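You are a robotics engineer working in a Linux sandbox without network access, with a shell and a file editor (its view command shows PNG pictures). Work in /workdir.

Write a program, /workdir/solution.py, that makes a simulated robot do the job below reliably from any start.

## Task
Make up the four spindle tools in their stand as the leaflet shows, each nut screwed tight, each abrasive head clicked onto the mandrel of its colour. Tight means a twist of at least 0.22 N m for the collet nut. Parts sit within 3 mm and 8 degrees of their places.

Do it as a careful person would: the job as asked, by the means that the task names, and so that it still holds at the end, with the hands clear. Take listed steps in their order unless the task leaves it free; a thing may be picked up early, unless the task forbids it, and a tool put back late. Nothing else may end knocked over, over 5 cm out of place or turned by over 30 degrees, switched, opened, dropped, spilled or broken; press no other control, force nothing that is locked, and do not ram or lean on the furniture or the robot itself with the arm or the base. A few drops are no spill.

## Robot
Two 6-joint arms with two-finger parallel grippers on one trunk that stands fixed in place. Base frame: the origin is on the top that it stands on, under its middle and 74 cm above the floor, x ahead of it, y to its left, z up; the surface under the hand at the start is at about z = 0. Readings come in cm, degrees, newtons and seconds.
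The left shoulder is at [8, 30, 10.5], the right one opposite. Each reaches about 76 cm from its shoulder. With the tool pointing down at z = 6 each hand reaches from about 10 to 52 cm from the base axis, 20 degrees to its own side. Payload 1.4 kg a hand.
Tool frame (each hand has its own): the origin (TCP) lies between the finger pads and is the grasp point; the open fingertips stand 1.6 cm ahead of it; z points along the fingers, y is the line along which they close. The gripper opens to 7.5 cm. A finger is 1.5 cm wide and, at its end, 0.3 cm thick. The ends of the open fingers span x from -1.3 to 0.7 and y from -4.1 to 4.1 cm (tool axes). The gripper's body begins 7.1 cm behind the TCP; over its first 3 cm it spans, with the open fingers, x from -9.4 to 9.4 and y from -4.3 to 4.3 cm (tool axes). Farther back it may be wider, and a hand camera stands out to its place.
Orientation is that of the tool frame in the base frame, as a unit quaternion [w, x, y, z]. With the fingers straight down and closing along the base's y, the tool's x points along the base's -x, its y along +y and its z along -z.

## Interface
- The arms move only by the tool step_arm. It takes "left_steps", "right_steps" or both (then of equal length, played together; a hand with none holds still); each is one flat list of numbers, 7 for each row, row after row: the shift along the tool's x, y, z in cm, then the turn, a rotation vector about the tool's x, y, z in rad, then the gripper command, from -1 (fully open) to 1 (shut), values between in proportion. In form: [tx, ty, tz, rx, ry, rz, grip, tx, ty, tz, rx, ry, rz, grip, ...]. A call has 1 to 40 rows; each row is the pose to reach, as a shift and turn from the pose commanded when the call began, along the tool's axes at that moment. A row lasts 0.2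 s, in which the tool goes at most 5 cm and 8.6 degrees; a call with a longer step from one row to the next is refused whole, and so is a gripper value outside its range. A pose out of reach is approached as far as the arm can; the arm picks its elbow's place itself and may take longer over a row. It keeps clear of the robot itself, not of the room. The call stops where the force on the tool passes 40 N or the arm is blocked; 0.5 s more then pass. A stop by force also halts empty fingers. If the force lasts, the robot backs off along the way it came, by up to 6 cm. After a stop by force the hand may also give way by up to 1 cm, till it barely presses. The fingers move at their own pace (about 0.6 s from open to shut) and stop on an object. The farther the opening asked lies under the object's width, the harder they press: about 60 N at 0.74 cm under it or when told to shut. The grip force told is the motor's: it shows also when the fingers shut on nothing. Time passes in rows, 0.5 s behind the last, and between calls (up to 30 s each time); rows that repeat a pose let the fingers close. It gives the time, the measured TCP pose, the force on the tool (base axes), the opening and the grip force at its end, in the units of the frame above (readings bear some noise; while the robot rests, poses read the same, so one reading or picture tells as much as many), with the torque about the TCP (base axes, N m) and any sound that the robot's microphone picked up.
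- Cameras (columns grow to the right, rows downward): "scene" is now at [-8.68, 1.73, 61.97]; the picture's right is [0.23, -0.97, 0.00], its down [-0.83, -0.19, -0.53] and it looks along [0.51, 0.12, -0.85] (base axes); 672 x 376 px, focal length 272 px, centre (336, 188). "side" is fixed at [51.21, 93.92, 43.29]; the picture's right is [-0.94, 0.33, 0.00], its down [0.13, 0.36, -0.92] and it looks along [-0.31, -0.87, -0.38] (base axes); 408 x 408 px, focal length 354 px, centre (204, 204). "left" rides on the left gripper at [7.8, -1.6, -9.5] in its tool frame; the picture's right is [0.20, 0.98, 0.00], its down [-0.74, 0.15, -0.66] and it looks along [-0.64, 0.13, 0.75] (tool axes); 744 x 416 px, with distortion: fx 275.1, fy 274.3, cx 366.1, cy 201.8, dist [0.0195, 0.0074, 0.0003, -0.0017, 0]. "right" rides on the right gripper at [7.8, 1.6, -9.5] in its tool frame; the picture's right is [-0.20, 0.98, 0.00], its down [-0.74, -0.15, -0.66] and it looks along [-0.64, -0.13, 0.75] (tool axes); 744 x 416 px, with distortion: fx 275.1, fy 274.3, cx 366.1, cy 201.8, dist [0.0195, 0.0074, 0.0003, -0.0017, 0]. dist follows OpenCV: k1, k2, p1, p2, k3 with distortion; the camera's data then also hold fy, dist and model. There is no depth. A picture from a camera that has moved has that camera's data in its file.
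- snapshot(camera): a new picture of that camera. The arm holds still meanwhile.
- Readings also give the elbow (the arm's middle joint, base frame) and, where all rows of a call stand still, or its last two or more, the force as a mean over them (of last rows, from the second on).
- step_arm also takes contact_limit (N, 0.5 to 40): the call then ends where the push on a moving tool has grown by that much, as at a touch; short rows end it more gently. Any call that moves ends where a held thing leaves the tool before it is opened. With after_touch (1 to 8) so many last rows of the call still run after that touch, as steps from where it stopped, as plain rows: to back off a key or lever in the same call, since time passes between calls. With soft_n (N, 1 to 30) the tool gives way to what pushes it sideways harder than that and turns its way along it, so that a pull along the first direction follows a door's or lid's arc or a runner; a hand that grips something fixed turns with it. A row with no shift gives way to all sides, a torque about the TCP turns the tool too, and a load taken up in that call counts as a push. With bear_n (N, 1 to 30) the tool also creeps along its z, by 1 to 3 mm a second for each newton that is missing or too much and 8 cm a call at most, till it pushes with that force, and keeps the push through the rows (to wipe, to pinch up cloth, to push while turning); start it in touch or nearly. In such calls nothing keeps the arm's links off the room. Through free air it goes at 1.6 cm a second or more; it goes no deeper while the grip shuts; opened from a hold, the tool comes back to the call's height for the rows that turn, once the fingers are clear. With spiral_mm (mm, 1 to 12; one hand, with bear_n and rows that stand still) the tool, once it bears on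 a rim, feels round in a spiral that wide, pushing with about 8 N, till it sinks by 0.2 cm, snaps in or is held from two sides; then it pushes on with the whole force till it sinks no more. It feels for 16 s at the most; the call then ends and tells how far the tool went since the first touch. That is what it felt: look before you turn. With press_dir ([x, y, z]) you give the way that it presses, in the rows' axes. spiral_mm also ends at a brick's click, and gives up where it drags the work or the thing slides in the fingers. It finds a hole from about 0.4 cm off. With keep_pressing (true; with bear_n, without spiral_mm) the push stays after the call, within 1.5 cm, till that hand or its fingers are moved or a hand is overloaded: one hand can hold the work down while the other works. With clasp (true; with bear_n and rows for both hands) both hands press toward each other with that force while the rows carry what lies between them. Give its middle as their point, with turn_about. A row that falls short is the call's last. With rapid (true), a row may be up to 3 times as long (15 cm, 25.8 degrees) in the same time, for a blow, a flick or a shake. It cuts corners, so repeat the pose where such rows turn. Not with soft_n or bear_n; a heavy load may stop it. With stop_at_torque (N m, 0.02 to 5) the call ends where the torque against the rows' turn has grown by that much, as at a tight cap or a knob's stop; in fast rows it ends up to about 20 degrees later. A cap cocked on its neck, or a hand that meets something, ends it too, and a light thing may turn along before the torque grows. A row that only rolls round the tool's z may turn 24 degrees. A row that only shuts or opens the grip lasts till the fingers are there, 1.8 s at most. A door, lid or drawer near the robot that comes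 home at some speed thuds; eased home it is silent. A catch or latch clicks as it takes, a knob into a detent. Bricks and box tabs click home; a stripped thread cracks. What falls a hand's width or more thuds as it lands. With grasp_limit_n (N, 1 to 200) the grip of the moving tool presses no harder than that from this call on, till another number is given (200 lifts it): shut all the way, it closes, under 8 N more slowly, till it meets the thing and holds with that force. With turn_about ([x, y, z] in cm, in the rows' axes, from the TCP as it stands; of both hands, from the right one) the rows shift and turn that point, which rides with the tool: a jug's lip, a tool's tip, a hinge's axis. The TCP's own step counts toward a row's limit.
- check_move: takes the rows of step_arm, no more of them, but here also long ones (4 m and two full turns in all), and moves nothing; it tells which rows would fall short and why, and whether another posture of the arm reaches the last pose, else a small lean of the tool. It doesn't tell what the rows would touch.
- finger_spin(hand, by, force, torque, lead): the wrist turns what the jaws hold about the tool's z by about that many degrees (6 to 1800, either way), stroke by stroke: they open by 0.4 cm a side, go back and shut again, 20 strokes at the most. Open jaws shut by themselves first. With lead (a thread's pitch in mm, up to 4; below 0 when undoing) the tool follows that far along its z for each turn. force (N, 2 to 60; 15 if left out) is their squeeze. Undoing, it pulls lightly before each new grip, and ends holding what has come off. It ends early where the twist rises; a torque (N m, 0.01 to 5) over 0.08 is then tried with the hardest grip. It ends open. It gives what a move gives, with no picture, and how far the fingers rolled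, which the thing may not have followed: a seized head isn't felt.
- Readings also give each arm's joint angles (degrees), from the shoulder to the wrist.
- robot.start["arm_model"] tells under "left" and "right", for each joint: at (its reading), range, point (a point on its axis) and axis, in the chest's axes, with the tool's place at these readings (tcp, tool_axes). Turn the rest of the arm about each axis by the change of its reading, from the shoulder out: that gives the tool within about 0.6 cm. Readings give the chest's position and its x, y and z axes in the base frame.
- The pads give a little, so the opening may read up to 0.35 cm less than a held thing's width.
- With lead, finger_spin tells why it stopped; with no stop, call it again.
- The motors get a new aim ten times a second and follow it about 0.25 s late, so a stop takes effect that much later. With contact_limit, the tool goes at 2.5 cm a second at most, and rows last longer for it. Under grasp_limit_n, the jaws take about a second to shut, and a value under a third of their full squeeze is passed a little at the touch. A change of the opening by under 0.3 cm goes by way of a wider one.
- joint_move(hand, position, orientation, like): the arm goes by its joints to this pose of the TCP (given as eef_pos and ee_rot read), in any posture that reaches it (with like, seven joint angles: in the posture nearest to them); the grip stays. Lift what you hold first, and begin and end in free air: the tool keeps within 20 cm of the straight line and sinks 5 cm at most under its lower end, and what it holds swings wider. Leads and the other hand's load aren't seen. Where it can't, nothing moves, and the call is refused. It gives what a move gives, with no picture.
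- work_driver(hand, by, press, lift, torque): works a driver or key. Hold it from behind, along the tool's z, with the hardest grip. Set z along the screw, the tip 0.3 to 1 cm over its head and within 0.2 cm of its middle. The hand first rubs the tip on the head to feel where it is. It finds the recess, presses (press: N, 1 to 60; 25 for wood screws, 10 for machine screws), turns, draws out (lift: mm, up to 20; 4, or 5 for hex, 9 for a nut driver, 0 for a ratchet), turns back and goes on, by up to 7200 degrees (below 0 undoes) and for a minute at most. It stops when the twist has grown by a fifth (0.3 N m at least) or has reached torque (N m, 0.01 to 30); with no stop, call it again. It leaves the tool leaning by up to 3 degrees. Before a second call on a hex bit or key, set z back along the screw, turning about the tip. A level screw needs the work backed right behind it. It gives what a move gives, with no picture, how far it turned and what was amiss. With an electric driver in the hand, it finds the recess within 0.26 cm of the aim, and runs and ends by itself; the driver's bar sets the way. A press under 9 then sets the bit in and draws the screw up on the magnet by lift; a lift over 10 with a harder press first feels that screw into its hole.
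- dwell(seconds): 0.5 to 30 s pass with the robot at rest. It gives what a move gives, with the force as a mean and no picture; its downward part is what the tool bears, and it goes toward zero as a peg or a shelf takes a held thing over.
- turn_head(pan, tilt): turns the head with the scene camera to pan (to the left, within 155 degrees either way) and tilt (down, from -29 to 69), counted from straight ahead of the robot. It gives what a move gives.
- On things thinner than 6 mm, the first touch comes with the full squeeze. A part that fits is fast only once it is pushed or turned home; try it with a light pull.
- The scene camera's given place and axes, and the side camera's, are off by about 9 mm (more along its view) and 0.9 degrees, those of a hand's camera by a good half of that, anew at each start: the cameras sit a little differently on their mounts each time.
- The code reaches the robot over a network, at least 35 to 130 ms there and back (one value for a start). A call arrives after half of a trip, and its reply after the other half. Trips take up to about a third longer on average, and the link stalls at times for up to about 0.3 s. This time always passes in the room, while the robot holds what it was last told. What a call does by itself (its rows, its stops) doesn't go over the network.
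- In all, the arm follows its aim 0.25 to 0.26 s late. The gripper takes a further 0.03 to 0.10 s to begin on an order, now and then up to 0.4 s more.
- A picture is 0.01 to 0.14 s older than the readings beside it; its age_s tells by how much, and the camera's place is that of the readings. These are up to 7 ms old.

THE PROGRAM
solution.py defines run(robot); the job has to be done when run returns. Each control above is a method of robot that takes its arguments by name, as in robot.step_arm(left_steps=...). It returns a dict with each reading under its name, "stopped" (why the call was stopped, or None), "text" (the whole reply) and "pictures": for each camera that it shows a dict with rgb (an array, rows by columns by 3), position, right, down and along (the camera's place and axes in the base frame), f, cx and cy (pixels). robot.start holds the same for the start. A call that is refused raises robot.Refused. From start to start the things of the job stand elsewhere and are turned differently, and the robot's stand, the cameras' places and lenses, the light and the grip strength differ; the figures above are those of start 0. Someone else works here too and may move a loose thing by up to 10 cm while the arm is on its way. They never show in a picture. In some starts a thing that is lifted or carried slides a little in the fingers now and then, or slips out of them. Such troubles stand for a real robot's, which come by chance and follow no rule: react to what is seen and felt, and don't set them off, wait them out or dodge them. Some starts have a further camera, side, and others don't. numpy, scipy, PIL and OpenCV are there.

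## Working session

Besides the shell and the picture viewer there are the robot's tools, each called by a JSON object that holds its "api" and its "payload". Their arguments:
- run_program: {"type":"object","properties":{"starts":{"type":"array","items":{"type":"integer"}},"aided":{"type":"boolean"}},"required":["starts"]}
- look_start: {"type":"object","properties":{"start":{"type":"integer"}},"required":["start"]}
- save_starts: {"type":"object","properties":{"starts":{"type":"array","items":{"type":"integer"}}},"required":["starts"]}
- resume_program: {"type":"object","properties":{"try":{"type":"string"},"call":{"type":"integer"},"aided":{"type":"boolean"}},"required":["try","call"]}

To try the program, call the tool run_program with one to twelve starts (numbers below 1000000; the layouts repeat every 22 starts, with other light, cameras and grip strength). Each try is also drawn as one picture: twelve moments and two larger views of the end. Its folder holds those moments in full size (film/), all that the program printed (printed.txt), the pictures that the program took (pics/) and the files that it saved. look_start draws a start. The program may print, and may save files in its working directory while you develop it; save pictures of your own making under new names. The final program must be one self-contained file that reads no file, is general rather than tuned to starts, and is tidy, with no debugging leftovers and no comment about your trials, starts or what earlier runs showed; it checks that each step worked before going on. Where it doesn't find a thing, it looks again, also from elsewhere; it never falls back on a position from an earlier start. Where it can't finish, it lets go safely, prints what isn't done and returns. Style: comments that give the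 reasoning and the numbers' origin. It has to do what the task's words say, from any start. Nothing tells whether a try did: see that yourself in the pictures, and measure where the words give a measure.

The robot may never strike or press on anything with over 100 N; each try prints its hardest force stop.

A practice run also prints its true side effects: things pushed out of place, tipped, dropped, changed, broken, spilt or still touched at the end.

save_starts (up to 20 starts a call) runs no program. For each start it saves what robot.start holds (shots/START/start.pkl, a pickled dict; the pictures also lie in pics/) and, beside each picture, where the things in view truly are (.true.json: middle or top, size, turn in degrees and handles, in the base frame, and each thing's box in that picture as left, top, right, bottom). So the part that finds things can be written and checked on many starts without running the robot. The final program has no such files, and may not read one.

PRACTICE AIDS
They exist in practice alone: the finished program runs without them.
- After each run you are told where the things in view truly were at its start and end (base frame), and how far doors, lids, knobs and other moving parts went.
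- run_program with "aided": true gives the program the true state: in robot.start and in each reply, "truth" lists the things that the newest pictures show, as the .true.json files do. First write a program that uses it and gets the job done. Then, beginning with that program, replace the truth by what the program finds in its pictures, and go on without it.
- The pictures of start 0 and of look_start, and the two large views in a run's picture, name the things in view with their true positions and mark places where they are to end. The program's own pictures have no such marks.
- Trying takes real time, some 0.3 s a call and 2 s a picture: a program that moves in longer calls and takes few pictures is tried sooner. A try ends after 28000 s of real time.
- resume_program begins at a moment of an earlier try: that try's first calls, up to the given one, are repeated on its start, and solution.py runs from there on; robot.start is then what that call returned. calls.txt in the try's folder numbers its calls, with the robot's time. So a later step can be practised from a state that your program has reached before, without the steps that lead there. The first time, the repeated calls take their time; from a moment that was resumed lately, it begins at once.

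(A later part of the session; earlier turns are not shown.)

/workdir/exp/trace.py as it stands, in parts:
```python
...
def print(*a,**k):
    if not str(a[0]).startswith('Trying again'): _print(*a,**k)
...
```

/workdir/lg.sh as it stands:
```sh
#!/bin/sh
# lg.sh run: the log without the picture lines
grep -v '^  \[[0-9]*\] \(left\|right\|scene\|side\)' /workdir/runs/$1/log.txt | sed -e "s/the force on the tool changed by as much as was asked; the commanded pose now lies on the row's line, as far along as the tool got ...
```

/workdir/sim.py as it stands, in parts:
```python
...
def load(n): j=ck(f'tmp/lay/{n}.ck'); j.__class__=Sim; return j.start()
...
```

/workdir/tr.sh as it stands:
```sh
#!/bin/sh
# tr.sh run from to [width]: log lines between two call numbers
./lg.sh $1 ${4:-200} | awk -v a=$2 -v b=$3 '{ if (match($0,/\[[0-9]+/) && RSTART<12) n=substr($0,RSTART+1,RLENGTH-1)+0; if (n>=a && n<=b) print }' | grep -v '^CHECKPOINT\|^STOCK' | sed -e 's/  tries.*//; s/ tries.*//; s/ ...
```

{"api": "run_program", "payload": {"starts": [0,3,5,7,9,19,16,18]}}

```text
start 0: the program ran to its end; ended at 1560 s after 804 calls; force stops 0; side effects: none; picture: runs/028_start0/film.png
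truly, at the start (base frame, cm): collet chuck middle [18.7, 38.6, 2.3], turned 91.0 degrees; spring collet middle [17.0, 21.2, 1.7], turned 122.0 degrees; router bit middle [32.5, -19.3, 4.9], turned -90.0 degrees; collet chuck middle [15.0, 50.0, 4.8], turned 75.0 degrees; spring collet middle [41.7, 25.8, 1.7], turned 115.0 degrees; red mandrel middle [32.5, -10.3, 4.6], turned -90.0 degrees; collet chuck middle [27.6, 27.8, 4.8], turned -82.0 degrees; spring collet middle [52.6, 27.1, 1.7], turned 142.0 degrees; blue mandrel middle [32.5, -23.8, 4.6], turned -90.0 degrees; collet chuck middle [39.4, 19.2, 4.8], turned 163.0 degrees; spring collet middle [49.9, 34.8, 1.7], turned 81.0 degrees; yellow mandrel middle [32.5, -14.8, 4.6], turned -90.0 degrees; collet nut middle [20.9, 15.2, 1.2], turned 103.0 degrees; collet nut middle [17.0, -9.4, 1.2], turned -7.0 degrees; flap wheel middle [51.9, -3.7, 1.9], turned 93.0 degrees; collet nut middle [24.5, -27.8, 1.2], turned -154.0 degrees
truly, at the end (base frame, cm): collet chuck middle [33.0, 16.2, 6.2], turned -93.0 degrees; spring collet middle [33.0, 9.0, 10.5], turned 96.0 degrees; router bit middle [33.0, 23.3, 12.1], turned -22.0 degrees; collet chuck middle [33.0, 23.3, 6.2], turned -93.0 degrees; spring collet middle [33.0, 16.2, 10.5], turned 105.0 degrees; red mandrel middle [33.0, 16.2, 11.8], turned -52.0 degrees; collet chuck middle [33.0, 9.0, 6.2], turned -93.0 degrees; spring collet middle [33.0, 1.7, 10.5], turned 148.0 degrees; blue mandrel middle [33.0, 9.0, 11.8], turned -21.0 degrees; collet chuck middle [33.0, 1.8, 6.2], turned 87.0 degrees; spring collet middle [33.1, 23.3, 10.5], turned 67.0 degrees; yellow mandrel middle [33.0, 1.8, 11.8], turned -76.0 degrees; collet nut middle [33.0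, 23.3, 11.3], turned 107.0 degrees; collet nut middle [33.0, 9.0, 11.3], turned -29.0 degrees; flap wheel middle [33.0, 16.2, 16.6], turned 104.0 degrees; collet nut middle [33.0, 1.8, 11.3], turned -69.0 degrees
parts [4, 5, 5, 5] tight 4
calls 804 cpu=160 rss=328 5 troubles ['78:the chuck slipped out of the fingers', '78:lose chuck', '218:lose collet', '218:the collet is not where it was', '729:lose disc pad']

start 3: the program ran to its end; ended at 1248 s after 624 calls; force stops 0; side effects: none; picture: runs/028_start3/film.png
truly, at the start (base frame, cm): collet chuck middle [18.3, 35.9, 2.3], turned 89.0 degrees; spring collet middle [39.3, 27.4, 1.7], turned 107.0 degrees; router bit middle [32.5, -19.3, 4.9], turned -90.0 degrees; collet chuck middle [13.5, 42.1, 4.8], turned -66.0 degrees; spring collet middle [40.2, 52.0, 1.7], turned 134.0 degrees; red mandrel middle [32.5, -10.3, 4.6], turned -90.0 degrees; collet chuck middle [24.1, 22.5, 4.8], turned 7.0 degrees; spring collet middle [14.6, 52.1, 1.7], turned -147.0 degrees; blue mandrel middle [32.5, -23.8, 4.6], turned -90.0 degrees; collet chuck middle [42.7, 21.5, 4.8], turned 61.0 degrees; spring collet middle [13.4, 7.2, 1.7], turned 147.0 degrees; yellow mandrel middle [32.5, -14.8, 4.6], turned -90.0 degrees; collet nut middle [54.8, -15.0, 1.2], turned -178.0 degrees; collet nut middle [43.6, -3.6, 1.2], turned 95.0 degrees; flap wheel middle [45.2, 13.4, 1.9], turned 72.0 degrees; collet nut middle [40.7, -36.9, 1.2], turned 9.0 degrees
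truly, at the end (base frame, cm): collet chuck middle [19.0, 35.7, 2.3], turned -81.0 degrees; spring collet middle [33.0, 1.8, 10.5], turned 49.0 degrees; router bit middle [33.0, 23.3, 12.1], turned -8.0 degrees; collet chuck middle [33.0, 23.3, 6.2], turned -93.0 degrees; spring collet middle [33.0, 8.9, 10.5], turned 60.0 degrees; red mandrel middle [32.5, -10.3, 4.6], turned -90.0 degrees; collet chuck middle [33.0, 8.9, 6.2], turned 87.0 degrees; spring collet middle [33.0, 23.3, 10.5], turned 124.0 degrees; blue mandrel middle [33.0, 8.8, 11.8], turned -33.0 degrees; collet chuck middle [33.0, 1.8, 6.2], turned 87.0 degrees; spring collet middle [13.4, 7.2, 1.7], turned 147.0 degrees; yellow mandrel middle [33.0, 1.8, 11.8], turned -68.0 degrees; collet nut middle [33.0, 1.8, 11.3], turned -145.0 degrees; collet nut middle [33.0, 23.3, 11.3], turned 68.0 degrees; flap wheel middle [45.2, 13.4, 1.9], turned 72.0 degrees; collet nut middle [40.7, -36.9, 1.2], turned 9.0 degrees
Leaving this step: no chuck was found within reach.
Not done: the flap wheel tool still lacks its chuck, collet, red mandrel, nut, flap wheel.
parts [4, 0, 5, 5] tight 3
calls 624 cpu=174 rss=327 13 troubles ['88:lose chuck', '88:the chuck is not where it was', '140:the fingers did not shut on the chuck', '146:lose chuck', '146:the chuck is not where it was']

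start 5: the program ran to its end; ended at 1644 s after 795 calls; force stops 0; side effects: none; picture: runs/028_start5/film.png
truly, at the start (base frame, cm): collet chuck middle [49.2, -10.0, 4.8], turned 168.0 degrees; spring collet middle [50.8, 19.7, 1.7], turned -100.0 degrees; router bit middle [32.5, -49.3, 4.9], turned -90.0 degrees; collet chuck middle [20.8, -13.6, 4.8], turned -139.0 degrees; spring collet middle [39.6, -1.2, 1.7], turned 167.0 degrees; red mandrel middle [32.5, -40.3, 4.6], turned -90.0 degrees; collet chuck middle [30.3, 27.9, 1.9], turned 173.0 degrees; spring collet middle [12.8, 1.3, 1.7], turned 107.0 degrees; blue mandrel middle [32.5, -53.8, 4.6], turned -90.0 degrees; collet chuck middle [39.8, -10.7, 4.8], turned 90.0 degrees; spring collet middle [24.2, 16.0, 2.5], turned -28.0 degrees; yellow mandrel middle [32.5, -44.8, 4.6], turned -90.0 degrees; collet nut middle [21.3, -5.3, 1.2], turned 174.0 degrees; collet nut middle [7.0, -53.0, 1.2], turned -142.0 degrees; flap wheel middle [39.2, -17.5, 1.9], turned -69.0 degrees; collet nut middle [51.7, -49.0, 1.2], turned 32.0 degrees
truly, at the end (base frame, cm): collet chuck middle [33.0, -6.7, 6.2], turned -93.0 degrees; spring collet middle [33.0, -6.7, 10.5], turned -141.0 degrees; router bit middle [33.0, -6.7, 12.1], turned -15.0 degrees; collet chuck middle [33.0, -21.0, 6.2], turned -93.0 degrees; spring collet middle [39.6, -1.2, 1.7], turned 167.0 degrees; red mandrel middle [33.1, -13.8, 11.8], turned -34.0 degrees; collet chuck middle [28.8, 46.2, 1.9], turned 163.0 degrees; blue mandrel middle [33.0, -21.1, 11.8], turned -39.0 degrees; collet chuck middle [33.0, -13.8, 6.2], turned 87.0 degrees; spring collet middle [33.0, -13.8, 10.5], turned -73.0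 degrees; yellow mandrel middle [32.5, -44.8, 4.6], turned -90.0 degrees; collet nut middle [33.0, -6.7, 11.3], turned 135.0 degrees; collet nut middle [7.0, -53.0, 1.2], turned -142.0 degrees; flap wheel middle [33.1, -13.8, 16.7], turned -48.0 degrees; collet nut middle [33.0, -21.0, 11.3], turned 48.0 degrees; felt bob middle [32.9, -21.1, 17.3], turned -90.0 degrees
Leaving this step: no chuck was found within reach.
Not done: the disc pad tool still lacks its chuck, collet, yellow mandrel, nut, disc pad.
parts [4, 5, 5, 0] tight 3
calls 795 cpu=155 rss=338 7 troubles ['75:the chuck slipped out of the fingers', '75:lose chuck', '216:no chuck was found within reach', '286:no chuck was found within reach', '357:no chuck was found within reach']

start 7: the program ran to its end; ended at 1482 s after 778 calls; force stops 0; side effects: none; picture: runs/028_start7/film.png
truly, at the start (base frame, cm): collet chuck middle [38.5, 24.2, 2.2], turned -171.0 degrees; spring collet middle [58.5, -2.6, 1.7], turned 83.0 degrees; router bit middle [32.5, -49.3, 4.9], turned -90.0 degrees; collet chuck middle [43.2, -4.5, 4.8], turned 19.0 degrees; spring collet middle [39.0, 34.2, 1.1], turned -148.0 degrees; red mandrel middle [32.5, -40.3, 4.6], turned -90.0 degrees; collet chuck middle [6.2, 13.1, 4.8], turned 40.0 degrees; spring collet middle [13.1, 10.7, 1.7], turned -88.0 degrees; blue mandrel middle [32.5, -53.8, 4.6], turned -90.0 degrees; collet chuck middle [25.2, -2.2, 4.8], turned 27.0 degrees; spring collet middle [50.3, 10.2, 1.7], turned 145.0 degrees; yellow mandrel middle [32.5, -44.8, 4.6], turned -90.0 degrees; collet nut middle [15.5, -7.7, 1.2], turned -134.0 degrees; collet nut middle [55.3, -55.4, 1.2], turned -172.0 degrees; flap wheel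 middle [14.7, -38.3, 1.9], turned -130.0 degrees; collet nut middle [45.9, -23.9, 1.2], turned -70.0 degrees
truly, at the end (base frame, cm): collet chuck middle [33.0, -6.7, 6.2], turned 87.0 degrees; spring collet middle [33.0, -28.3, 10.5], turned 33.0 degrees; router bit middle [33.0, -6.7, 12.1], turned -23.0 degrees; collet chuck middle [33.0, -28.3, 6.2], turned -93.0 degrees; spring collet middle [33.0, -6.7, 10.5], turned -11.0 degrees; red mandrel middle [33.0, -13.9, 11.8], turned -25.0 degrees; collet chuck middle [33.0, -13.9, 6.2], turned -93.0 degrees; spring collet middle [33.0, -13.9, 10.5], turned -150.0 degrees; blue mandrel middle [33.0, -21.1, 11.8], turned -30.0 degrees; collet chuck middle [33.0, -21.1, 6.2], turned -93.0 degrees; spring collet middle [33.0, -21.1, 10.5], turned 88.0 degrees; yellow mandrel middle [33.0, -28.3, 11.8], turned -53.0 degrees; collet nut middle [33.0, -6.7, 11.3], turned 119.0 degrees; collet nut middle [33.0, -28.3, 11.3], turned -153.0 degrees; flap wheel middle [33.0, -13.9, 16.7], turned -35.0 degrees; collet nut middle [33.0, -21.1, 11.3], turned -45.0 degrees
parts [4, 5, 5, 5] tight 4
calls 778 cpu=143 rss=331 0 troubles []

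start 9: the program ran to its end; ended at 1363 s after 659 calls; force stops 0; side effects: none; picture: runs/028_start9/film.png
truly, at the start (base frame, cm): collet chuck middle [20.6, 14.1, 4.8], turned 157.0 degrees; spring collet middle [41.9, 24.4, 1.7], turned 46.0 degrees; router bit middle [27.5, -19.3, 4.9], turned -90.0 degrees; collet chuck middle [36.0, 63.6, 2.2], turned -51.0 degrees; spring collet middle [10.0, 52.6, 1.7], turned 107.0 degrees; red mandrel middle [27.5, -10.3, 4.6], turned -90.0 degrees; collet chuck middle [22.3, 47.3, 4.8], turned 145.0 degrees; spring collet middle [41.4, 41.9, 1.7], turned 103.0 degrees; blue mandrel middle [27.5, -23.8, 4.6], turned -90.0 degrees; collet chuck middle [22.0, 51.9, 1.9], turned 29.0 degrees; spring collet middle [35.9, 8.0, 1.7], turned 64.0 degrees; yellow mandrel middle [27.5, -14.8, 4.6], turned -90.0 degrees; collet nut middle [21.1, -30.3, 1.2], turned -77.0 degrees; collet nut middle [42.5, -12.3, 1.2], turned -46.0 degrees; flap wheel middle [16.8, -0.8, 1.9], turned 127.0 degrees; collet nut middle [36.7, 1.0, 1.2], turned 103.0 degrees
truly, at the end (base frame, cm): collet chuck middle [28.0, 1.7, 6.2], turned 87.0 degrees; spring collet middle [28.0, 1.7, 10.5], turned 6.0 degrees; router bit middle [27.5, -19.3, 4.9], turned -90.0 degrees; collet chuck middle [20.7, 14.3, 2.2], turned -58.0 degrees; spring collet middle [28.0, 16.1, 10.5], turned -11.0 degrees; red mandrel middle [28.0, 16.1, 11.8], turned -71.0 degrees; collet chuck middle [28.0, 8.9, 6.2], turned 87.0 degrees; spring collet middle [28.0, 8.9, 10.5], turned 41.0 degrees; blue mandrel middle [28.0, 8.9, 11.8], turned -34.0 degrees; collet chuck middle [28.0, 16.2, 6.2], turned -93.0 degrees; spring collet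 middle [35.9, 8.0, 1.7], turned 64.0 degrees; yellow mandrel middle [28.0, 1.7, 11.8], turned -67.0 degrees; collet nut middle [21.1, -30.3, 1.2], turned -77.0 degrees; collet nut middle [28.0, 8.9, 11.3], turned 15.0 degrees; flap wheel middle [27.9, 16.2, 16.7], turned 171.0 degrees; collet nut middle [28.0, 16.2, 11.3], turned 118.0 degrees
Leaving this step: no chuck was found within reach.
Not done: the router bit tool still lacks its chuck, collet, router bit, nut.
parts [0, 5, 5, 5] tight 3
calls 659 cpu=161 rss=331 15 troubles ['149:the left arm cannot reach', '161:lose chuck', '161:the chuck is not where it was', '161:no chuck was found within reach', '161:lose chuck']

start 19: the program ran to its end; ended at 1517 s after 786 calls; force stops 0; side effects: none; picture: runs/028_start19/film.png
truly, at the start (base frame, cm): collet chuck middle [25.9, -12.2, 2.3], turned 140.0 degrees; spring collet middle [11.5, -10.1, 1.7], turned 119.0 degrees; router bit middle [32.5, -59.3, 4.9], turned -90.0 degrees; collet chuck middle [48.9, -24.7, 4.8], turned 51.0 degrees; spring collet middle [20.0, -20.1, 1.7], turned -100.0 degrees; red mandrel middle [32.5, -50.3, 4.6], turned -90.0 degrees; collet chuck middle [48.4, 4.2, 4.8], turned 31.0 degrees; spring collet middle [43.6, 11.2, 1.7], turned 36.0 degrees; blue mandrel middle [32.5, -63.8, 4.6], turned -90.0 degrees; collet chuck middle [24.2, -29.2, 4.8], turned 61.0 degrees; spring collet middle [50.8, -18.2, 1.7], turned -24.0 degrees; yellow mandrel middle [32.5, -54.8, 4.6], turned -90.0 degrees; collet nut middle [10.3, -55.2, 1.2], turned -40.0 degrees; collet nut middle [17.3, -32.1, 1.2], turned 80.0 degrees; flap wheel middle [49.2, -35.8, 1.9], turned 21.0 degrees; collet nut middle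 [37.6, -36.5, 1.2], turned -175.0 degrees
truly, at the end (base frame, cm): collet chuck middle [33.0, -23.8, 6.2], turned 87.0 degrees; spring collet middle [33.0, -23.8, 10.5], turned 55.0 degrees; router bit middle [33.0, -16.7, 12.1], turned -25.0 degrees; collet chuck middle [33.0, -31.0, 6.2], turned 87.0 degrees; spring collet middle [33.0, -38.3, 10.5], turned -124.0 degrees; red mandrel middle [33.0, -23.8, 11.8], turned -43.0 degrees; collet chuck middle [33.0, -16.6, 6.2], turned 87.0 degrees; spring collet middle [33.0, -16.7, 10.5], turned -4.0 degrees; blue mandrel middle [33.0, -31.1, 11.8], turned -53.0 degrees; collet chuck middle [33.0, -38.3, 6.2], turned 87.0 degrees; spring collet middle [33.0, -31.1, 10.5], turned -46.0 degrees; yellow mandrel middle [33.0, -38.3, 11.8], turned -67.0 degrees; collet nut middle [33.0, -31.0, 11.3], turned 27.0 degrees; collet nut middle [33.0, -16.6, 11.3], turned -66.0 degrees; flap wheel middle [32.9, -23.8, 16.7], turned 32.0 degrees; collet nut middle [33.0, -23.8, 11.3], turned 91.0 degrees
parts [4, 5, 5, 5] tight 4
calls 786 cpu=140 rss=340 1 troubles ['342:the fingers did not shut on the nut']

start 16: the program ran to its end; ended at 1599 s after 815 calls; force stops 0; side effects: none; picture: runs/028_start16/film.png
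truly, at the start (base frame, cm): collet chuck middle [33.4, 19.0, 4.8], turned -74.0 degrees; spring collet middle [46.0, 12.6, 1.7], turned -37.0 degrees; router bit middle [32.5, -59.3, 4.9], turned -90.0 degrees; collet chuck middle [40.7, -21.2, 4.8], turned -35.0 degrees; spring collet middle [25.6, -0.7, 2.5], turned -31.0 degrees; red mandrel middle [32.5, -50.3, 4.6], turned -90.0 degrees; collet chuck middle [24.0, -12.3, 4.8], turned 111.0 degrees; spring collet middle [13.3, -21.5, 1.7], turned 120.0 degrees; blue mandrel middle [32.5, -63.8, 4.6], turned -90.0 degrees; collet chuck middle [51.0, -32.1, 4.8], turned -173.0 degrees; spring collet middle [43.8, -27.7, 1.7], turned -99.0 degrees; yellow mandrel middle [32.5, -54.8, 4.6], turned -90.0 degrees; collet nut middle [10.2, -57.3, 1.2], turned -75.0 degrees; collet nut middle [26.5, -31.1, 1.2], turned 135.0 degrees; flap wheel middle [22.8, -43.6, 1.9], turned 6.0 degrees; collet nut middle [26.5, -64.1, 1.2], turned 102.0 degrees
truly, at the end (base frame, cm): collet chuck middle [33.0, -16.7, 6.2], turned -93.0 degrees; spring collet middle [33.0, -16.7, 10.5], turned -97.0 degrees; router bit middle [33.0, -16.7, 12.1], turned -14.0 degrees; collet chuck middle [33.0, -31.1, 6.2], turned -93.0 degrees; spring collet middle [33.0, -23.9, 10.5], turned -87.0 degrees; red mandrel middle [33.0, -23.9, 11.8], turned -48.0 degrees; collet chuck middle [33.0, -23.9, 6.2], turned 87.0 degrees; spring collet middle [33.0, -31.1, 10.5], turned 102.0 degrees; blue mandrel middle [33.0, -31.1, 11.8], turned -40.0 degrees; collet chuck middle [33.0, -38.3, 6.2], turned 87.0 degrees; spring collet middle [33.0, -38.3, 10.5], turned -54.0 degrees; yellow mandrel middle [33.1, -38.3, 11.8], turned -58.0 degrees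; collet nut middle [33.0, -31.1, 11.3], turned -34.0 degrees; collet nut middle [33.0, -16.7, 11.3], turned 144.0 degrees; flap wheel middle [32.9, -23.9, 16.7], turned 13.0 degrees; collet nut middle [33.0, -38.3, 11.3], turned 100.0 degrees
parts [4, 5, 5, 5] tight 4
calls 815 cpu=148 rss=337 7 troubles ['200:lose collet', '200:the collet is not where it was', '202:lose collet', '222:lose collet', '222:the collet is not where it was']

start 18: the program ran to its end; ended at 1362 s after 740 calls; force stops 0; side effects: none; picture: runs/028_start18/film.png
truly, at the start (base frame, cm): collet chuck middle [38.3, 67.3, 4.8], turned -108.0 degrees; spring collet middle [48.7, 41.9, 1.7], turned 102.0 degrees; router bit middle [32.5, -9.3, 4.9], turned -90.0 degrees; collet chuck middle [27.0, 36.9, 4.8], turned 31.0 degrees; spring collet middle [41.2, 18.1, 1.7], turned 155.0 degrees; red mandrel middle [32.5, -0.3, 4.6], turned -90.0 degrees; collet chuck middle [13.4, 55.7, 4.8], turned 40.0 degrees; spring collet middle [45.8, 29.8, 1.7], turned -10.0 degrees; blue mandrel middle [32.5, -13.8, 4.6], turned -90.0 degrees; collet chuck middle [51.5, 56.2, 4.8], turned 46.0 degrees; spring collet middle [19.1, 20.9, 1.7], turned 168.0 degrees; yellow mandrel middle [32.5, -4.8, 4.6], turned -90.0 degrees; collet nut middle [51.3, 20.5, 1.2], turned 52.0 degrees; collet nut middle [48.7, -3.7, 1.2], turned 6.0 degrees; flap wheel middle [42.4, -12.0, 2.7], turned 176.0 degrees; collet nut middle [19.8, 29.7, 1.2], turned -82.0 degrees
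truly, at the end (base frame, cm): collet chuck middle [33.0, 33.4, 6.2], turned -93.0 degrees; spring collet middle [33.0, 33.4, 10.5], turned 86.0 degrees; router bit middle [33.0, 33.4, 12.1], turned -51.0 degrees; collet chuck middle [33.0, 11.7, 6.2], turned -93.0 degrees; red mandrel middle [33.1, 26.1, 11.8], turned -56.0 degrees; collet chuck middle [33.0, 18.9, 6.2], turned -93.0 degrees; spring collet middle [33.0, 26.1, 10.5], turned -59.0 degrees; blue mandrel middle [33.0, 19.0, 11.8], turned -80.0 degrees; collet chuck middle [33.0, 26.1, 6.2], turned 87.0 degrees; spring collet middle [33.0, 18.9, 10.5], turned -137.0 degrees; yellow mandrel middle [32.9, 11.7, 11.8], turned -71.0 degrees; collet nut middle [33.0, 26.1, 11.3], turned 32.0 degrees; collet nut middle [33.0, 18.9, 11.3], turned -1.0 degrees; flap wheel middle [33.0, 26.1, 16.7], turned -108.0 degrees; collet nut middle [33.0, 33.4, 11.3], turned -171.0 degrees; felt bob middle [33.0, 19.0, 17.3], turned 0.0 degrees
parts [4, 5, 5, 5] tight 4
calls 740 cpu=135 rss=334 4 troubles ['655:lose flap wheel', '655:the flap wheel is not where it was', '679:lose flap wheel', '679:the flap wheel is not where it was']
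```

```bash
cd /workdir
./tr.sh 028_start3 70 260 230 | head -90
```

```text
[72 t193] took (3.24,-0.00,8.04) t156.2 y-0.0 w3.15 F[-2.5, 0.2, 1.9] T[-0.03, -0.04, -0.05]
[74 t194] see chuck H (3.24,0.00,7.99) t156.0 y-0.0 share 0.92 -> (13.06,41.79,2.93) t1.0 y-155.5
[76 t200] see chuck H (3.24,0.00,7.99) t156.1 y-0.0 share 0.9 -> (32.51,23.58,7.66) t0.7 y179.5
[80 t203] see chuck H (3.25,0.00,7.99) t156.0 y0.0 share 0.88 -> (32.86,23.45,6.56) t0.2 y-179.8
  [81] step_arm {'contact_limit': 9} stopped in row 11 (left hand): TOUCH ["stopped in row 11 (left hand): TOUCH"]
[81 t207] INSERT chuck True (32.97,23.34,1.37) t0.2 y-179.8 seat (32.94,23.40,1.35) t0.0 y0.1 w3.15 F[-0.3, 0.5, 0.1] T[-0.03, 0.12, -0.01]
[84 t210] see chuck (33.00,23.37,1.41) t0.2 y-179.7 share 0.96
[84 t210] SEATED chuck True [ 0.07 -0.04  0.06] tilt 0.2
[84 t210] leg chuck (22.94,35.99,2.22) t87.5 y100.7 left lean136 cost inf 
[84 t210] leg chuck (24.03,22.60,0.00) t0.0 y96.6 left lean24 cost 1.3 
[86 t212] see chuck (24.05,22.61,-0.00) t0.0 y97.5 share 0.87
[88 t215] see chuck (24.04,22.61,-0.00) t0.0 y97.4 share 0.42
[88 t215] LOSE chuck (24.04,22.61,-0.00) t0.0 y97.4
  search chuck 1s (24,23,0.0) t0 g48 m1.9 s0.84 | (25,23,0.0) t0 g57 m2.1 s0.27 | (21,20,1.7) t78 g27 m1.1 s0.19 | (26,27,1.0) t70 g23 m0.8 s0.21 | (28,23,0.0) t0 g12 m0.4 s0.23 | (28,26,2.1) t88 g13 m0.7 s0.11
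[88 t215] stock taken; missing {}
TROUBLE [88] the chuck is not where it was
[88 t215] leg chuck (22.74,35.98,2.37) t87.1 y101.5 left lean136 cost inf 
[88 t215] leg chuck (24.06,22.64,0.00) t0.0 y97.1 left lean24 cost 1.4 
[90 t222] see chuck (24.04,22.52,-0.00) t0.1 y96.3 share 0.87
[92 t224] see chuck (24.05,22.50,-0.00) t0.1 y96.6 share 0.84
[97 t231] took (3.26,-0.00,8.03) t155.7 y11.1 w3.1 F[2.0, -1.3, 3.0] T[0.11, 0.12, 0.04]
[99 t232] see chuck H (3.26,-0.00,8.00) t155.8 y11.1 share 0.89 -> (23.71,22.71,3.05) t0.7 y96.6
[101 t237] see chuck H (3.28,0.00,7.98) t155.7 y11.2 share 0.9 -> (32.41,8.86,7.92) t1.1 y179.5
[104 t240] see chuck H (3.28,-0.00,7.98) t155.7 y11.3 share 0.9 -> (33.02,9.07,6.63) t0.2 y-179.8
[105 t243] INSERT chuck True (33.08,8.94,1.41) t0.4 y-180.0 seat (32.97,9.00,1.35) t0.0 y0.1 w3.1 F[0.4, -1.3, -1.6] T[-0.01, 0.04, 0.01]
[108 t246] see chuck (33.05,8.96,1.39) t0.3 y-180.0 share 0.92
[108 t246] SEATED chuck True [ 0.09 -0.05  0.04] tilt 0.3
[108 t246] leg chuck (22.74,35.99,2.36) t87.1 y101.3 left lean136 cost inf 
[108 t246] leg chuck (42.62,21.60,-0.00) t0.1 y-31.7 left lean24 cost 1.2 
[110 t250] see chuck (42.65,21.59,-0.00) t0.0 y-28.1 share 0.9
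[112 t253] see chuck (42.64,21.57,-0.01) t0.1 y-28.3 share 0.92
[117 t259] took (3.28,-0.00,8.05) t156.0 y158.2 w3.08 F[-1.8, -0.1, -0.1] T[0.01, -0.11, -0.05]
[119 t260] see chuck H (3.15,-0.01,8.01) t156.1 y158.3 share 0.91 -> (42.05,21.85,2.94) t1.1 y-28.1
[121 t265] see chuck H (3.13,-0.02,8.02) t156.3 y158.2 share 0.87 -> (32.74,1.99,7.86) t0.1 y-0.2
[125 t268] see chuck H (3.12,-0.02,8.04) t156.3 y158.2 share 0.82 -> (33.06,1.90,6.46) t0.2 y0.2
  [126] step_arm {'contact_limit': 9} stopped in row 11 (left hand): TOUCH ["stopped in row 11 (left hand): TOUCH"]
[126 t272] INSERT chuck True (32.91,1.78,1.36) t0.1 y0.3 seat (32.98,1.83,1.35) t0.0 y0.2 w3.08 F[-0.7, -0.1, -0.3] T[0.09, 0.06, 0.0]
[129 t275] see chuck (33.05,1.85,1.41) t0.4 y-0.4 share 0.92
[129 t275] SEATED chuck True [0.07 0.02 0.06] tilt 0.4
[129 t275] leg chuck (22.73,36.00,2.36) t87.2 y101.3 left lean136 cost inf 
[129 t275] leg chuck (22.73,36.00,2.36) t87.2 y101.3 left lean72 cost 9.6 RELAY (35.88,40.18,5.17) t0.0 y-100.0
[131 t283] see chuck (23.07,35.89,2.24) t90.7 y-91.5 share 0.92
[131 t283] leg chuck (23.07,35.89,2.24) t90.7 y-91.5 left lean88 cost 8.5 RELAY (38.28,36.02,7.47) t90.0 y-150.0
[134 t292] see chuck (23.03,35.92,2.28) t90.5 y-91.2 share 0.84
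TROUBLE [140] the fingers did not shut on the chuck
[141 t300] leg chuck (23.03,35.92,2.28) t90.5 y-91.2 left lean136 cost inf 
[141 t300] leg chuck (23.03,35.92,2.28) t90.5 y-91.2 left lean80 cost 12.1 RELAY (38.28,36.02,7.47) t90.0 y-150.0
[143 t307] see chuck (23.44,36.48,2.39) t91.7 y-86.6 share 0.93
[143 t307] leg chuck (23.44,36.48,2.39) t91.7 y-86.6 left lean112 cost 12.0 RELAY (38.28,36.02,7.47) t90.0 y-150.0
[146 t317] see chuck (23.44,36.48,2.39) t91.7 y-86.6 share 0.46
[146 t317] LOSE chuck (23.44,36.48,2.39) t91.7 y-86.6
  search chuck 1s (24,37,2.6) t97 g97 m3.4 s0.66 | (24,37,2.4) t99 g84 m3.2 s0.61 | (24,36,2.6) t100 g82 m3.3 s0.48 | (14,35,0.7) t81 g62 m2.7 s0.39 | (13,36,1.4) t84 g57 m2.3 s0.41 | (16,37,-0.0) t0 g28 m1.4 s0.31 | (15,36,0.8) t
[146 t317] stock taken; missing {}
TROUBLE [146] the chuck is not where it was
[146 t317] leg chuck (23.74,36.51,2.60) t96.5 y96.2 left lean136 cost inf 
[146 t317] leg chuck (23.74,36.51,2.60) t96.5 y96.2 left lean136 cost inf 
TROUBLE [146] no chuck was found within reach
[146 t317] LOSE chuck (23.74,36.51,2.60) t96.5 y96.2
[146 t317] RESTOCK {'chuck': 1} ['(23.74,36.51,2.60) t96.5 y96.2']
  search chuck 2s (23,36,2.1) t90 g299 m3.4 s0.76 | (23,36,2.3) t91 g321 m3.3 s0.76 | (23,36,2.3) t91 g271 m3.1 s0.76 | (13,36,2.3) t91 g228 m2.7 s0.52 | (12,36,3.0) t98 g284 m3.1 s0.39 | (19,36,9.6) t179 g100 m1.5 s0.13 | (17,36,
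[155 t338] stock taken; missing {}
[155 t338] leg chuck (23.36,36.47,2.15) t89.7 y-85.9 left lean136 cost inf 
[155 t338] leg chuck (23.36,36.47,2.15) t89.7 y-85.9 left lean76 cost 16.8 RELAY (35.88,40.18,5.17) t0.0 y60.0
[157 t346] see chuck (23.46,36.48,2.40) t91.9 y93.6 share 0.93
[157 t346] leg chuck (23.46,36.48,2.40) t91.9 y93.6 left lean88 cost 14.3 RELAY (38.28,36.02,7.47) t90.0 y30.0
[160 t355] see chuck (23.43,36.47,2.24) t90.1 y94.1 share 0.88
TROUBLE [166] the fingers did not shut on the chuck
[167 t364] leg chuck (23.43,36.47,2.24) t90.1 y94.1 left lean136 cost inf 
[167 t364] leg chuck (23.43,36.47,2.24) t90.1 y94.1 left lean112 cost 17.5 RELAY (38.28,36.02,7.47) t90.0 y30.0
[169 t371] see chuck (23.59,36.61,2.26) t89.8 y98.0 share 0.76
[172 t375] see chuck (23.66,36.75,2.41) t91.7 y97.2 share 0.7
[172 t375] leg chuck (23.66,36.75,2.41) t91.7 y97.2 left lean136 cost inf 
TROUBLE [172] there is no sure way to the chuck
[172 t375] leg chuck (23.66,36.75,2.41) t91.7 y97.2 left lean136 cost inf 
[172 t375] leg chuck (23.66,36.75,2.41) t91.7 y97.2 left lean136 cost inf 
TROUBLE [172] no chuck was found within reach
[172 t375] LOSE chuck (23.66,36.75,2.41) t91.7 y97.2
[172 t375] RESTOCK {'chuck': 1} ['(23.66,36.75,2.41) t91.7 y97.2']
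  search chuck 2s (24,37,2.3) t91 g367 m3.1 s0.80 | (24,37,2.3) t90 g353 m3.0 s0.81 | (24,37,2.6) t98 g311 m2.6 s0.45 | (13,35,2.1) t87 g367 m3.0 s0.32 | (14,36,2.9) t83 g168 m1.4 s0.30 | (19,36,9.6) t170 g129 m1.4 s0.14 | (16,35,
[182 t404] stock taken; missing {}
[182 t404] leg chuck (23.64,36.63,2.34) t90.8 y97.1 left lean136 cost inf 
[182 t404] leg chuck (23.64,36.63,2.34) t90.8 y97.1 left lean112 cost 18.1 RELAY (38.28,36.02,7.47) t90.0 y30.0
[184 t416] see chuck (23.64,36.60,2.19) t90.0 y97.4 share 0.86
[186 t419] see chuck (23.84,36.63,2.28) t92.5 y96.3 share 0.74
  [187] step_arm {} None ["left hand out of reach, approached as far as the arm can: row 5 (row 5: the arm would meet the robot's body; short by 0.4 cm and 0.0 degrees)"]
TROUBLE [187] the left arm would have met the robot
[188 t423] leg chuck (23.84,36.63,2.28) t92.5 y96.3 left lean136 cost inf 
[188 t423] leg chuck (23.84,36.63,2.28) t92.5 y96.3 left lean136 cost inf 
TROUBLE [188] no chuck was found within reach
[188 t423] leg collet (14.36,52.26,0.01) t0.1 y179.5 left lean16 cost 1.5 
```

```bash
cd /workdir; ./tr.sh 028_start5 55 100 230 | head -40; echo ....; ./tr.sh 028_start5 200 230 230 | head -20; echo; echo ==== 9;  ./tr.sh 028_start9 120 260 230 | head -70
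```

```text
[64 t149] stock taken; missing {}
[64 t149] survey cpu 56
[64 t149] leg chuck (29.97,23.24,0.83) t78.1 y68.2 left lean52 cost 2.5 
[66 t183] see chuck (29.99,23.23,0.76) t78.3 y65.6 share 0.76
[68 t186] see chuck (30.00,23.34,0.74) t76.8 y65.3 share 0.74
[72 t191] took (6.59,0.00,5.60) t127.8 y163.9 w3.04 F[1.3, -0.4, -0.9] T[0.05, 0.02, 0.03]
[74 t192] see chuck H (6.57,0.01,5.57) t127.6 y163.7 share 0.85 -> (29.93,23.89,3.01) t74.8 y67.9
  [75] step_arm {} stopped in row 13 (left hand): the held thing left the tool; the commanded pose is now the measured one ['stopped in row 13 (left hand): the held thing left the tool; the commanded pose is now the measured one']
TROUBLE [75] the chuck slipped out of the fingers
[75 t196] LOSE chuck (39.53,34.27,11.10) t45.9 y59.6
[75 t196] RESTOCK {'chuck': 1} ['(39.53,34.27,11.10) t45.9 y59.6']
  search chuck 0s (27,44,0.5) t25 g43 m3.3 s0.00 | (32,43,9.5) t157 g41 m2.4 s0.00
[82 t208] stock taken; missing {'chuck': 1}
  search chuck 0s (28,44,0.0) t0 g96 m3.1 s0.00 | (28,43,0.9) t64 g117 m2.4 s0.00 | (34,50,2.0) t85 g95 m2.6 s0.00 | (29,45,0.5) t25 g83 m2.5 s0.00 | (27,40,4.7) t109 g76 m1.6 s0.00
[94 t225] stock taken; missing {'chuck': 1}
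  search chuck 1s (59,-42,0.7) t64 g22 m1.4 s0.27 | (65,-42,0.0) t0 g23 m1.3 s0.11 | (28,43,0.0) t0 g90 m3.3 s0.00 | (68,-42,0.0) t0 g36 m2.2 s0.00 | (28,44,0.2) t10 g105 m3.1 s0.00 | (29,41,1.8) t83 g92 m2.4 s0.00 | (67,-42,6.2) 
....
[201 t432] see chuck (20.99,-13.52,-0.00) t0.2 y130.8 share 0.84
[205 t437] took (3.25,0.00,8.05) t155.9 y52.9 w3.09 F[0.7, 0.5, 0.6] T[-0.03, 0.05, 0.03]
[207 t438] see chuck H (3.25,0.00,8.05) t156.0 y52.9 share 0.94 -> (20.58,-13.84,2.96) t1.1 y130.7
[209 t442] see chuck H (3.27,0.00,8.03) t155.9 y53.0 share 0.85 -> (32.65,-21.54,7.72) t0.7 y178.8
[212 t444] see chuck H (3.28,0.00,8.03) t155.8 y53.0 share 0.85 -> (33.16,-21.15,6.70) t0.3 y179.9
  [213] step_arm {'contact_limit': 9} stopped in row 11 (right hand): TOUCH ["stopped in row 11 (right hand): TOUCH"]
[213 t448] INSERT chuck True (33.12,-21.05,1.39) t0.1 y179.9 seat (33.14,-21.11,1.35) t0.0 y-0.1 w3.09 F[0.0, 0.5, 0.6] T[-0.06, -0.03, -0.04]
[216 t451] see chuck (33.20,-21.06,1.38) t0.1 y-179.3 share 0.91
[216 t451] SEATED chuck True [0.06 0.06 0.03] tilt 0.1
TROUBLE [216] no chuck was found within reach
[216 t451] RESTOCK {'chuck': 1} []
  search chuck 2s (70,-1,2.6) t95 g169 m2.7 s0.13 | (65,-2,9.8) t180 g120 m2.4 s0.12 | (70,-0,2.1) t87 g130 m3.0 s0.06 | (60,-1,0.8) t66 g157 m2.5 s0.06 | (62,-2,0.4) t23 g140 m2.3 s0.04 | (61,-1,0.6) t31 g127 m1.8 s0.04 | (63,-7,

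==== 9
[121 t288] see chuck (20.54,14.19,-0.00) t0.1 y66.9 share 0.93
[123 t291] see chuck (20.55,14.22,-0.00) t0.1 y66.8 share 0.91
[128 t298] took (3.82,-0.00,7.72) t151.8 y-146.9 w3.14 F[0.9, 4.6, 0.3] T[-0.04, -0.03, 0.02]
[130 t299] see chuck H (3.78,-0.01,7.63) t151.7 y-146.8 share 0.93 -> (20.27,13.47,3.07) t1.6 y66.9
[132 t305] see chuck H (3.79,-0.01,7.62) t151.7 y-146.8 share 0.93 -> (27.46,2.07,7.50) t1.1 y0.9
[135 t307] see chuck H (3.78,-0.01,7.62) t151.8 y-146.8 share 0.91 -> (27.99,1.80,6.63) t0.1 y0.2
[136 t311] INSERT chuck True (28.10,1.86,1.32) t0.0 y0.2 seat (27.99,1.78,1.35) t0.0 y0.2 w3.14 F[-3.3, -3.2, -2.7] T[-0.12, 0.13, 0.02]
[139 t314] see chuck (28.04,1.79,1.37) t0.1 y0.6 share 0.93
[139 t314] SEATED chuck True [0.05 0.01 0.02] tilt 0.1
[139 t314] leg chuck (33.47,59.52,0.89) t73.2 y150.8 left lean136 cost inf 
[139 t314] leg chuck (33.47,59.52,0.89) t73.2 y150.8 left lean88 cost 8.2 RELAY (30.86,40.11,5.17) t0.0 y80.0
[142 t325] see chuck (33.70,59.48,0.75) t73.4 y163.9 share 0.99
[142 t325] leg chuck (33.70,59.48,0.75) t73.4 y163.9 left lean80 cost 6.0 
[144 t328] see chuck (33.65,59.66,1.06) t78.0 y160.7 share 0.95
[149 t335] took (8.13,-0.00,2.06) t100.0 y64.4 w3.07 F[-3.4, -5.3, 1.3] T[0.03, -0.12, 0.04]
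TROUBLE [149] the left arm cannot reach
  [153] step_arm {'contact_limit': 9} stopped in row 4 (left hand): TOUCH ["stopped in row 4 (left hand): TOUCH"]
[155 t350] leg chuck (19.56,11.11,1.27) t78.0 y170.7 left lean52 cost 5.2 
[155 t350] leg chuck (19.56,11.11,1.27) t78.0 y170.7 left lean52 cost 5.2 
[158 t361] see chuck (19.04,11.16,0.76) t72.0 y167.7 share 0.95
[158 t361] leg chuck (19.04,11.16,0.76) t72.0 y167.7 left lean48 cost 5.1 
[161 t365] see chuck (19.05,11.16,0.77) t72.0 y167.7 share 0.22
[161 t365] LOSE chuck (19.05,11.16,0.77) t72.0 y167.7
  search chuck 1s (25,20,2.6) t102 g29 m1.5 s0.53 | (19,11,0.4) t87 g37 m2.2 s0.41 | (17,12,2.2) t106 g50 m2.3 s0.33 | (19,20,2.8) t96 g31 m1.4 s0.27 | (28,17,0.9) t75 g33 m1.4 s0.16
[161 t365] stock taken; missing {}
TROUBLE [161] the chuck is not where it was
[161 t365] leg chuck (24.82,19.82,2.57) t102.0 y-51.8 left lean136 cost inf 
[161 t365] leg chuck (24.82,19.82,2.57) t102.0 y-51.8 left lean136 cost inf 
TROUBLE [161] no chuck was found within reach
[161 t365] LOSE chuck (24.82,19.82,2.57) t102.0 y-51.8
[161 t365] RESTOCK {'chuck': 1} ['(24.82,19.82,2.57) t102.0 y-51.8']
  search chuck 1s (19,11,0.7) t72 g306 m3.2 s0.76 | (19,14,2.8) t98 g181 m2.5 s0.40 | (25,19,2.7) t107 g211 m2.3 s0.36 | (24,20,3.3) t108 g229 m2.4 s0.35 | (24,20,2.8) t104 g278 m2.8 s0.31 | (22,20,8.8) t149 g126 m1.9 s0.33 | (24,
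[169 t384] stock taken; missing {}
[169 t384] leg chuck (19.00,11.15,0.74) t72.0 y52.5 left lean136 cost inf 
[169 t384] leg chuck (19.00,11.15,0.74) t72.0 y52.5 left lean48 cost 12.6 RELAY (13.00,7.57,0.00) t0.0 y-80.0
[171 t391] see chuck (18.88,11.00,0.69) t72.2 y164.6 share 0.89
[171 t391] leg chuck (18.88,11.00,0.69) t72.2 y164.6 left lean48 cost 9.4 
[174 t398] see chuck (18.89,11.00,0.69) t72.2 y164.6 share 0.33
[174 t398] LOSE chuck (18.89,11.00,0.69) t72.2 y164.6
  search chuck 0s (19,11,0.5) t88 g34 m1.9 s0.33 | (25,9,2.2) t91 g41 m2.0 s0.17 | (19,14,2.5) t92 g49 m2.9 s0.00 | (28,21,1.6) t86 g42 m2.3 s0.00 | (19,18,2.0) t89 g26 m1.5 s0.00
[174 t398] stock taken; missing {'chuck': 1}
TROUBLE [174] the chuck is not where it was
[174 t398] RESTOCK {'chuck': 1} ['(18.89,11.00,0.69) t72.2 y164.6']
  search chuck 2s (19,11,0.8) t73 g366 m3.0 s0.89 | (19,11,0.8) t73 g372 m3.2 s0.85 | (24,19,2.5) t99 g361 m3.1 s0.40 | (18,12,2.2) t98 g312 m2.7 s0.41 | (25,19,2.2) t98 g292 m2.6 s0.40 | (21,16,9.6) t177 g109 m1.2 s0.28 | (21,17,
[182 t418] stock taken; missing {}
[182 t418] leg chuck (18.60,10.97,0.77) t72.5 y160.9 left lean48 cost 15.1 
[182 t418] leg chuck (18.60,10.97,0.77) t72.5 y160.9 left lean48 cost 15.1 
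[184 t428] see chuck (18.60,10.90,0.68) t72.3 y161.4 share 0.88
[187 t432] see chuck (18.60,10.90,0.68) t72.3 y161.4 share 0.24
[187 t432] LOSE chuck (18.60,10.90,0.68) t72.3 y161.4
  search chuck 0s (19,11,0.6) t77 g25 m1.9 s0.31 | (28,13,1.2) t91 g9 m0.4 s0.29 | (17,15,3.1) t99 g33 m2.0 s0.00 | (24,7,2.1) t89 g29 m1.5 s0.00
[187 t432] stock taken; missing {'chuck': 1}
TROUBLE [187] the chuck is not where it was
[187 t432] RESTOCK {'chuck': 1} ['(18.60,10.90,0.68) t72.3 y161.4']
  search chuck 1s (18,11,0.7) t72 g304 m2.9 s0.86 | (18,11,0.7) t72 g336 m3.1 s0.80 | (24,19,3.0) t102 g316 m2.7 s0.51 | (20,12,0.7) t43 g149 m2.0 s0.28 | (27,20,1.6) t87 g179 m1.9 s0.28 | (21,19,8.7) t150 g153 m2.1 s0.27 | (23,17
[196 t456] stock taken; missing {}
[196 t456] leg chuck (18.23,10.75,0.73) t72.0 y158.6 left lean52 cost 16.9 
[196 t456] leg chuck (18.23,10.75,0.73) t72.0 y158.6 left lean84 cost 10.1 RELAY (30.87,40.11,5.17) t0.0 y150.0
[198 t464] see chuck (18.15,10.74,0.79) t73.2 y157.4 share 0.89
[201 t468] see chuck (18.43,10.77,1.18) t82.1 y151.4 share 0.62
[201 t468] leg chuck (18.43,10.77,1.18) t82.1 y151.4 left lean136 cost inf 
TROUBLE [201] there is no sure way to the chuck
[201 t468] leg chuck (18.43,10.77,1.18) t82.1 y151.4 left lean136 cost inf 
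[201 t468] leg chuck (18.43,10.77,1.18) t82.1 y151.4 left lean136 cost inf 
TROUBLE [201] no chuck was found within reach
[201 t468] LOSE chuck (18.43,10.77,1.18) t82.1 y151.4
[201 t468] RESTOCK {'chuck': 1} ['(18.43,10.77,1.18) t82.1 y151.4']
  search chuck 2s (18,11,0.7) t72 g262 m2.3 s0.91 | (18,11,0.7) t72 g327 m3.0 s0.77 | (24,19,3.0) t105 g242 m2.1 s0.40 | (20,19,9.5) t156 g140 m1.9 s0.27 | (27,19,1.4) t82 g202 m2.1 s0.25 | (21,18,9.4) t159 g135 m1.7 s0.26 | (22,1
[209 t485] stock taken; missing {}
[209 t485] leg chuck (18.14,10.59,0.73) t72.1 y158.3 left lean56 cost 16.4 
```

```bash
cd /workdir; cat mont.py; ls runs/028_start3/o01[3-6]*; ls runs/028_start9/o01[4-9]*; ls runs/028_start5/o00[6-9]*; python - <<'E'
import pickle
c=pickle.load(open('runs/028_start3/calls.pkl','rb'))
for n in range(135,142):
    name,k,r=c[n-1]
    print(n,name,r.get('left_eef_pos'),r.get('left_gripper_width'),r.get('left_contact_force'),r['stopped'])
for n in range(161,168):
    name,k,r=c[n-1]
    print(n,name,r.get('left_eef_pos'),r.get('left_gripper_width'),r.get('left_contact_force'),r['stopped'])
E
```

```text
import sys,cv2,numpy as np
def mont(ims,cols,out,labels=None):
    h=max(i.shape[0] for i in ims); w=max(i.shape[1] for i in ims)
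    rows=(len(ims)+cols-1)//cols
    M=np.zeros((rows*h,cols*w,3),np.uint8)
    for k,i in enumerate(ims):
        r,c=divmod(k,cols); M[r*h:r*h+i.shape[0],c*w:c*w+i.shape[1]]=i
        if labels: cv2.putText(M,str(labels[k]),(c*w+5,r*h+20),0,0.6,(0,255,0),2)
    cv2.imwrite(out,M)
if __name__=='__main__':
    out=sys.argv[1]; cols=int(sys.argv[2]); s=float(sys.argv[3])
    mont([cv2.resize(cv2.imread(f),None,fx=s,fy=s,interpolation=cv2.INTER_CUBIC if s>1 else cv2.INTER_AREA) for f in sys.argv[4:]],cols,out,[f.split('/')[-1] for f in sys.argv[4:]])
runs/028_start3/o0131_left.jpg
runs/028_start3/o0134_left.jpg
runs/028_start3/o0143_left.jpg
runs/028_start3/o0146_left.jpg
runs/028_start3/o0148_left.jpg
runs/028_start3/o0150_left.jpg
runs/028_start3/o0152_left.jpg
runs/028_start3/o0154_left.jpg
runs/028_start3/o0157_left.jpg
runs/028_start3/o0160_left.jpg
runs/028_start3/o0169_left.jpg
runs/028_start9/o0142_left.jpg
runs/028_start9/o0144_left.jpg
runs/028_start9/o0158_left.jpg
runs/028_start9/o0161_left.jpg
runs/028_start9/o0163_left.jpg
runs/028_start9/o0165_left.jpg
runs/028_start9/o0167_left.jpg
runs/028_start9/o0169_left.jpg
runs/028_start9/o0171_left.jpg
runs/028_start9/o0174_left.jpg
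runs/028_start9/o0176_left.jpg
runs/028_start9/o0178_left.jpg
runs/028_start9/o0180_left.jpg
runs/028_start9/o0182_left.jpg
runs/028_start9/o0184_left.jpg
runs/028_start9/o0187_left.jpg
runs/028_start9/o0189_left.jpg
runs/028_start9/o0191_left.jpg
runs/028_start9/o0193_left.jpg
runs/028_start9/o0195_left.jpg
runs/028_start9/o0198_left.jpg
runs/028_start5/o0060_right.jpg
runs/028_start5/o0062_right.jpg
runs/028_start5/o0064_side.jpg
runs/028_start5/o0066_left.jpg
runs/028_start5/o0068_left.jpg
runs/028_start5/o0074_left.jpg
runs/028_start5/o0077_left.jpg
runs/028_start5/o0079_left.jpg
runs/028_start5/o0081_left.jpg
runs/028_start5/o0084_left.jpg
runs/028_start5/o0086_left.jpg
runs/028_start5/o0088_left.jpg
runs/028_start5/o0090_left.jpg
runs/028_start5/o0092_left.jpg
runs/028_start5/o0094_left.jpg
runs/028_start5/o0097_right.jpg
runs/028_start5/o0099_right.jpg
135 step_arm [13.69, 36.46, 2.89] 3.88 [-1.1, 0.9, 4.5] None
136 step_arm [14.07, 36.55, 2.4] 3.88 [-1.2, -0.3, 2.8] None
137 step_arm [14.33, 36.73, 2.28] 3.88 [-0.6, 0.3, -1.9] None
138 step_arm [14.34, 36.83, 2.27] 3.88 [-0.2, -0.1, -0.9] None
139 step_arm [14.33, 36.85, 2.28] 3.63 [0.2, -1.1, 0.9] None
140 step_arm [14.52, 36.91, 2.26] 3.93 [0.2, 0.5, 1.2] None
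141 step_arm [14.42, 37.17, 5.29] 3.93 [-0.3, 0.1, -3.5] None
161 step_arm [14.35, 36.46, 2.84] 3.95 [-1.5, 1.0, 3.7] None
162 step_arm [14.58, 36.39, 2.36] 3.93 [-0.6, 1.8, 2.1] None
163 step_arm [14.76, 36.52, 2.31] 3.93 [2.5, 2.0, 1.3] None
164 step_arm [14.79, 36.53, 2.27] 3.93 [-0.1, 0.1, 0.5] None
165 step_arm [14.81, 36.51, 2.28] 3.74 [-3.2, -2.6, 0.8] None
166 step_arm [14.93, 36.53, 2.31] 3.88 [0.1, 0.8, 1.0] None
167 step_arm [14.73, 36.73, 5.35] 3.88 [1.3, -0.2, -2.3] None
```

```bash
cd /workdir; python mont.py tmp/m.png 2 0.75 runs/028_start3/o0131_left.jpg runs/028_start3/o0134_left.jpg runs/028_start9/o0158_left.jpg runs/028_start9/o0161_left.jpg runs/028_start5/o0079_left.jpg runs/028_start5/o0088_left.jpg
```

```text
(no output)
```

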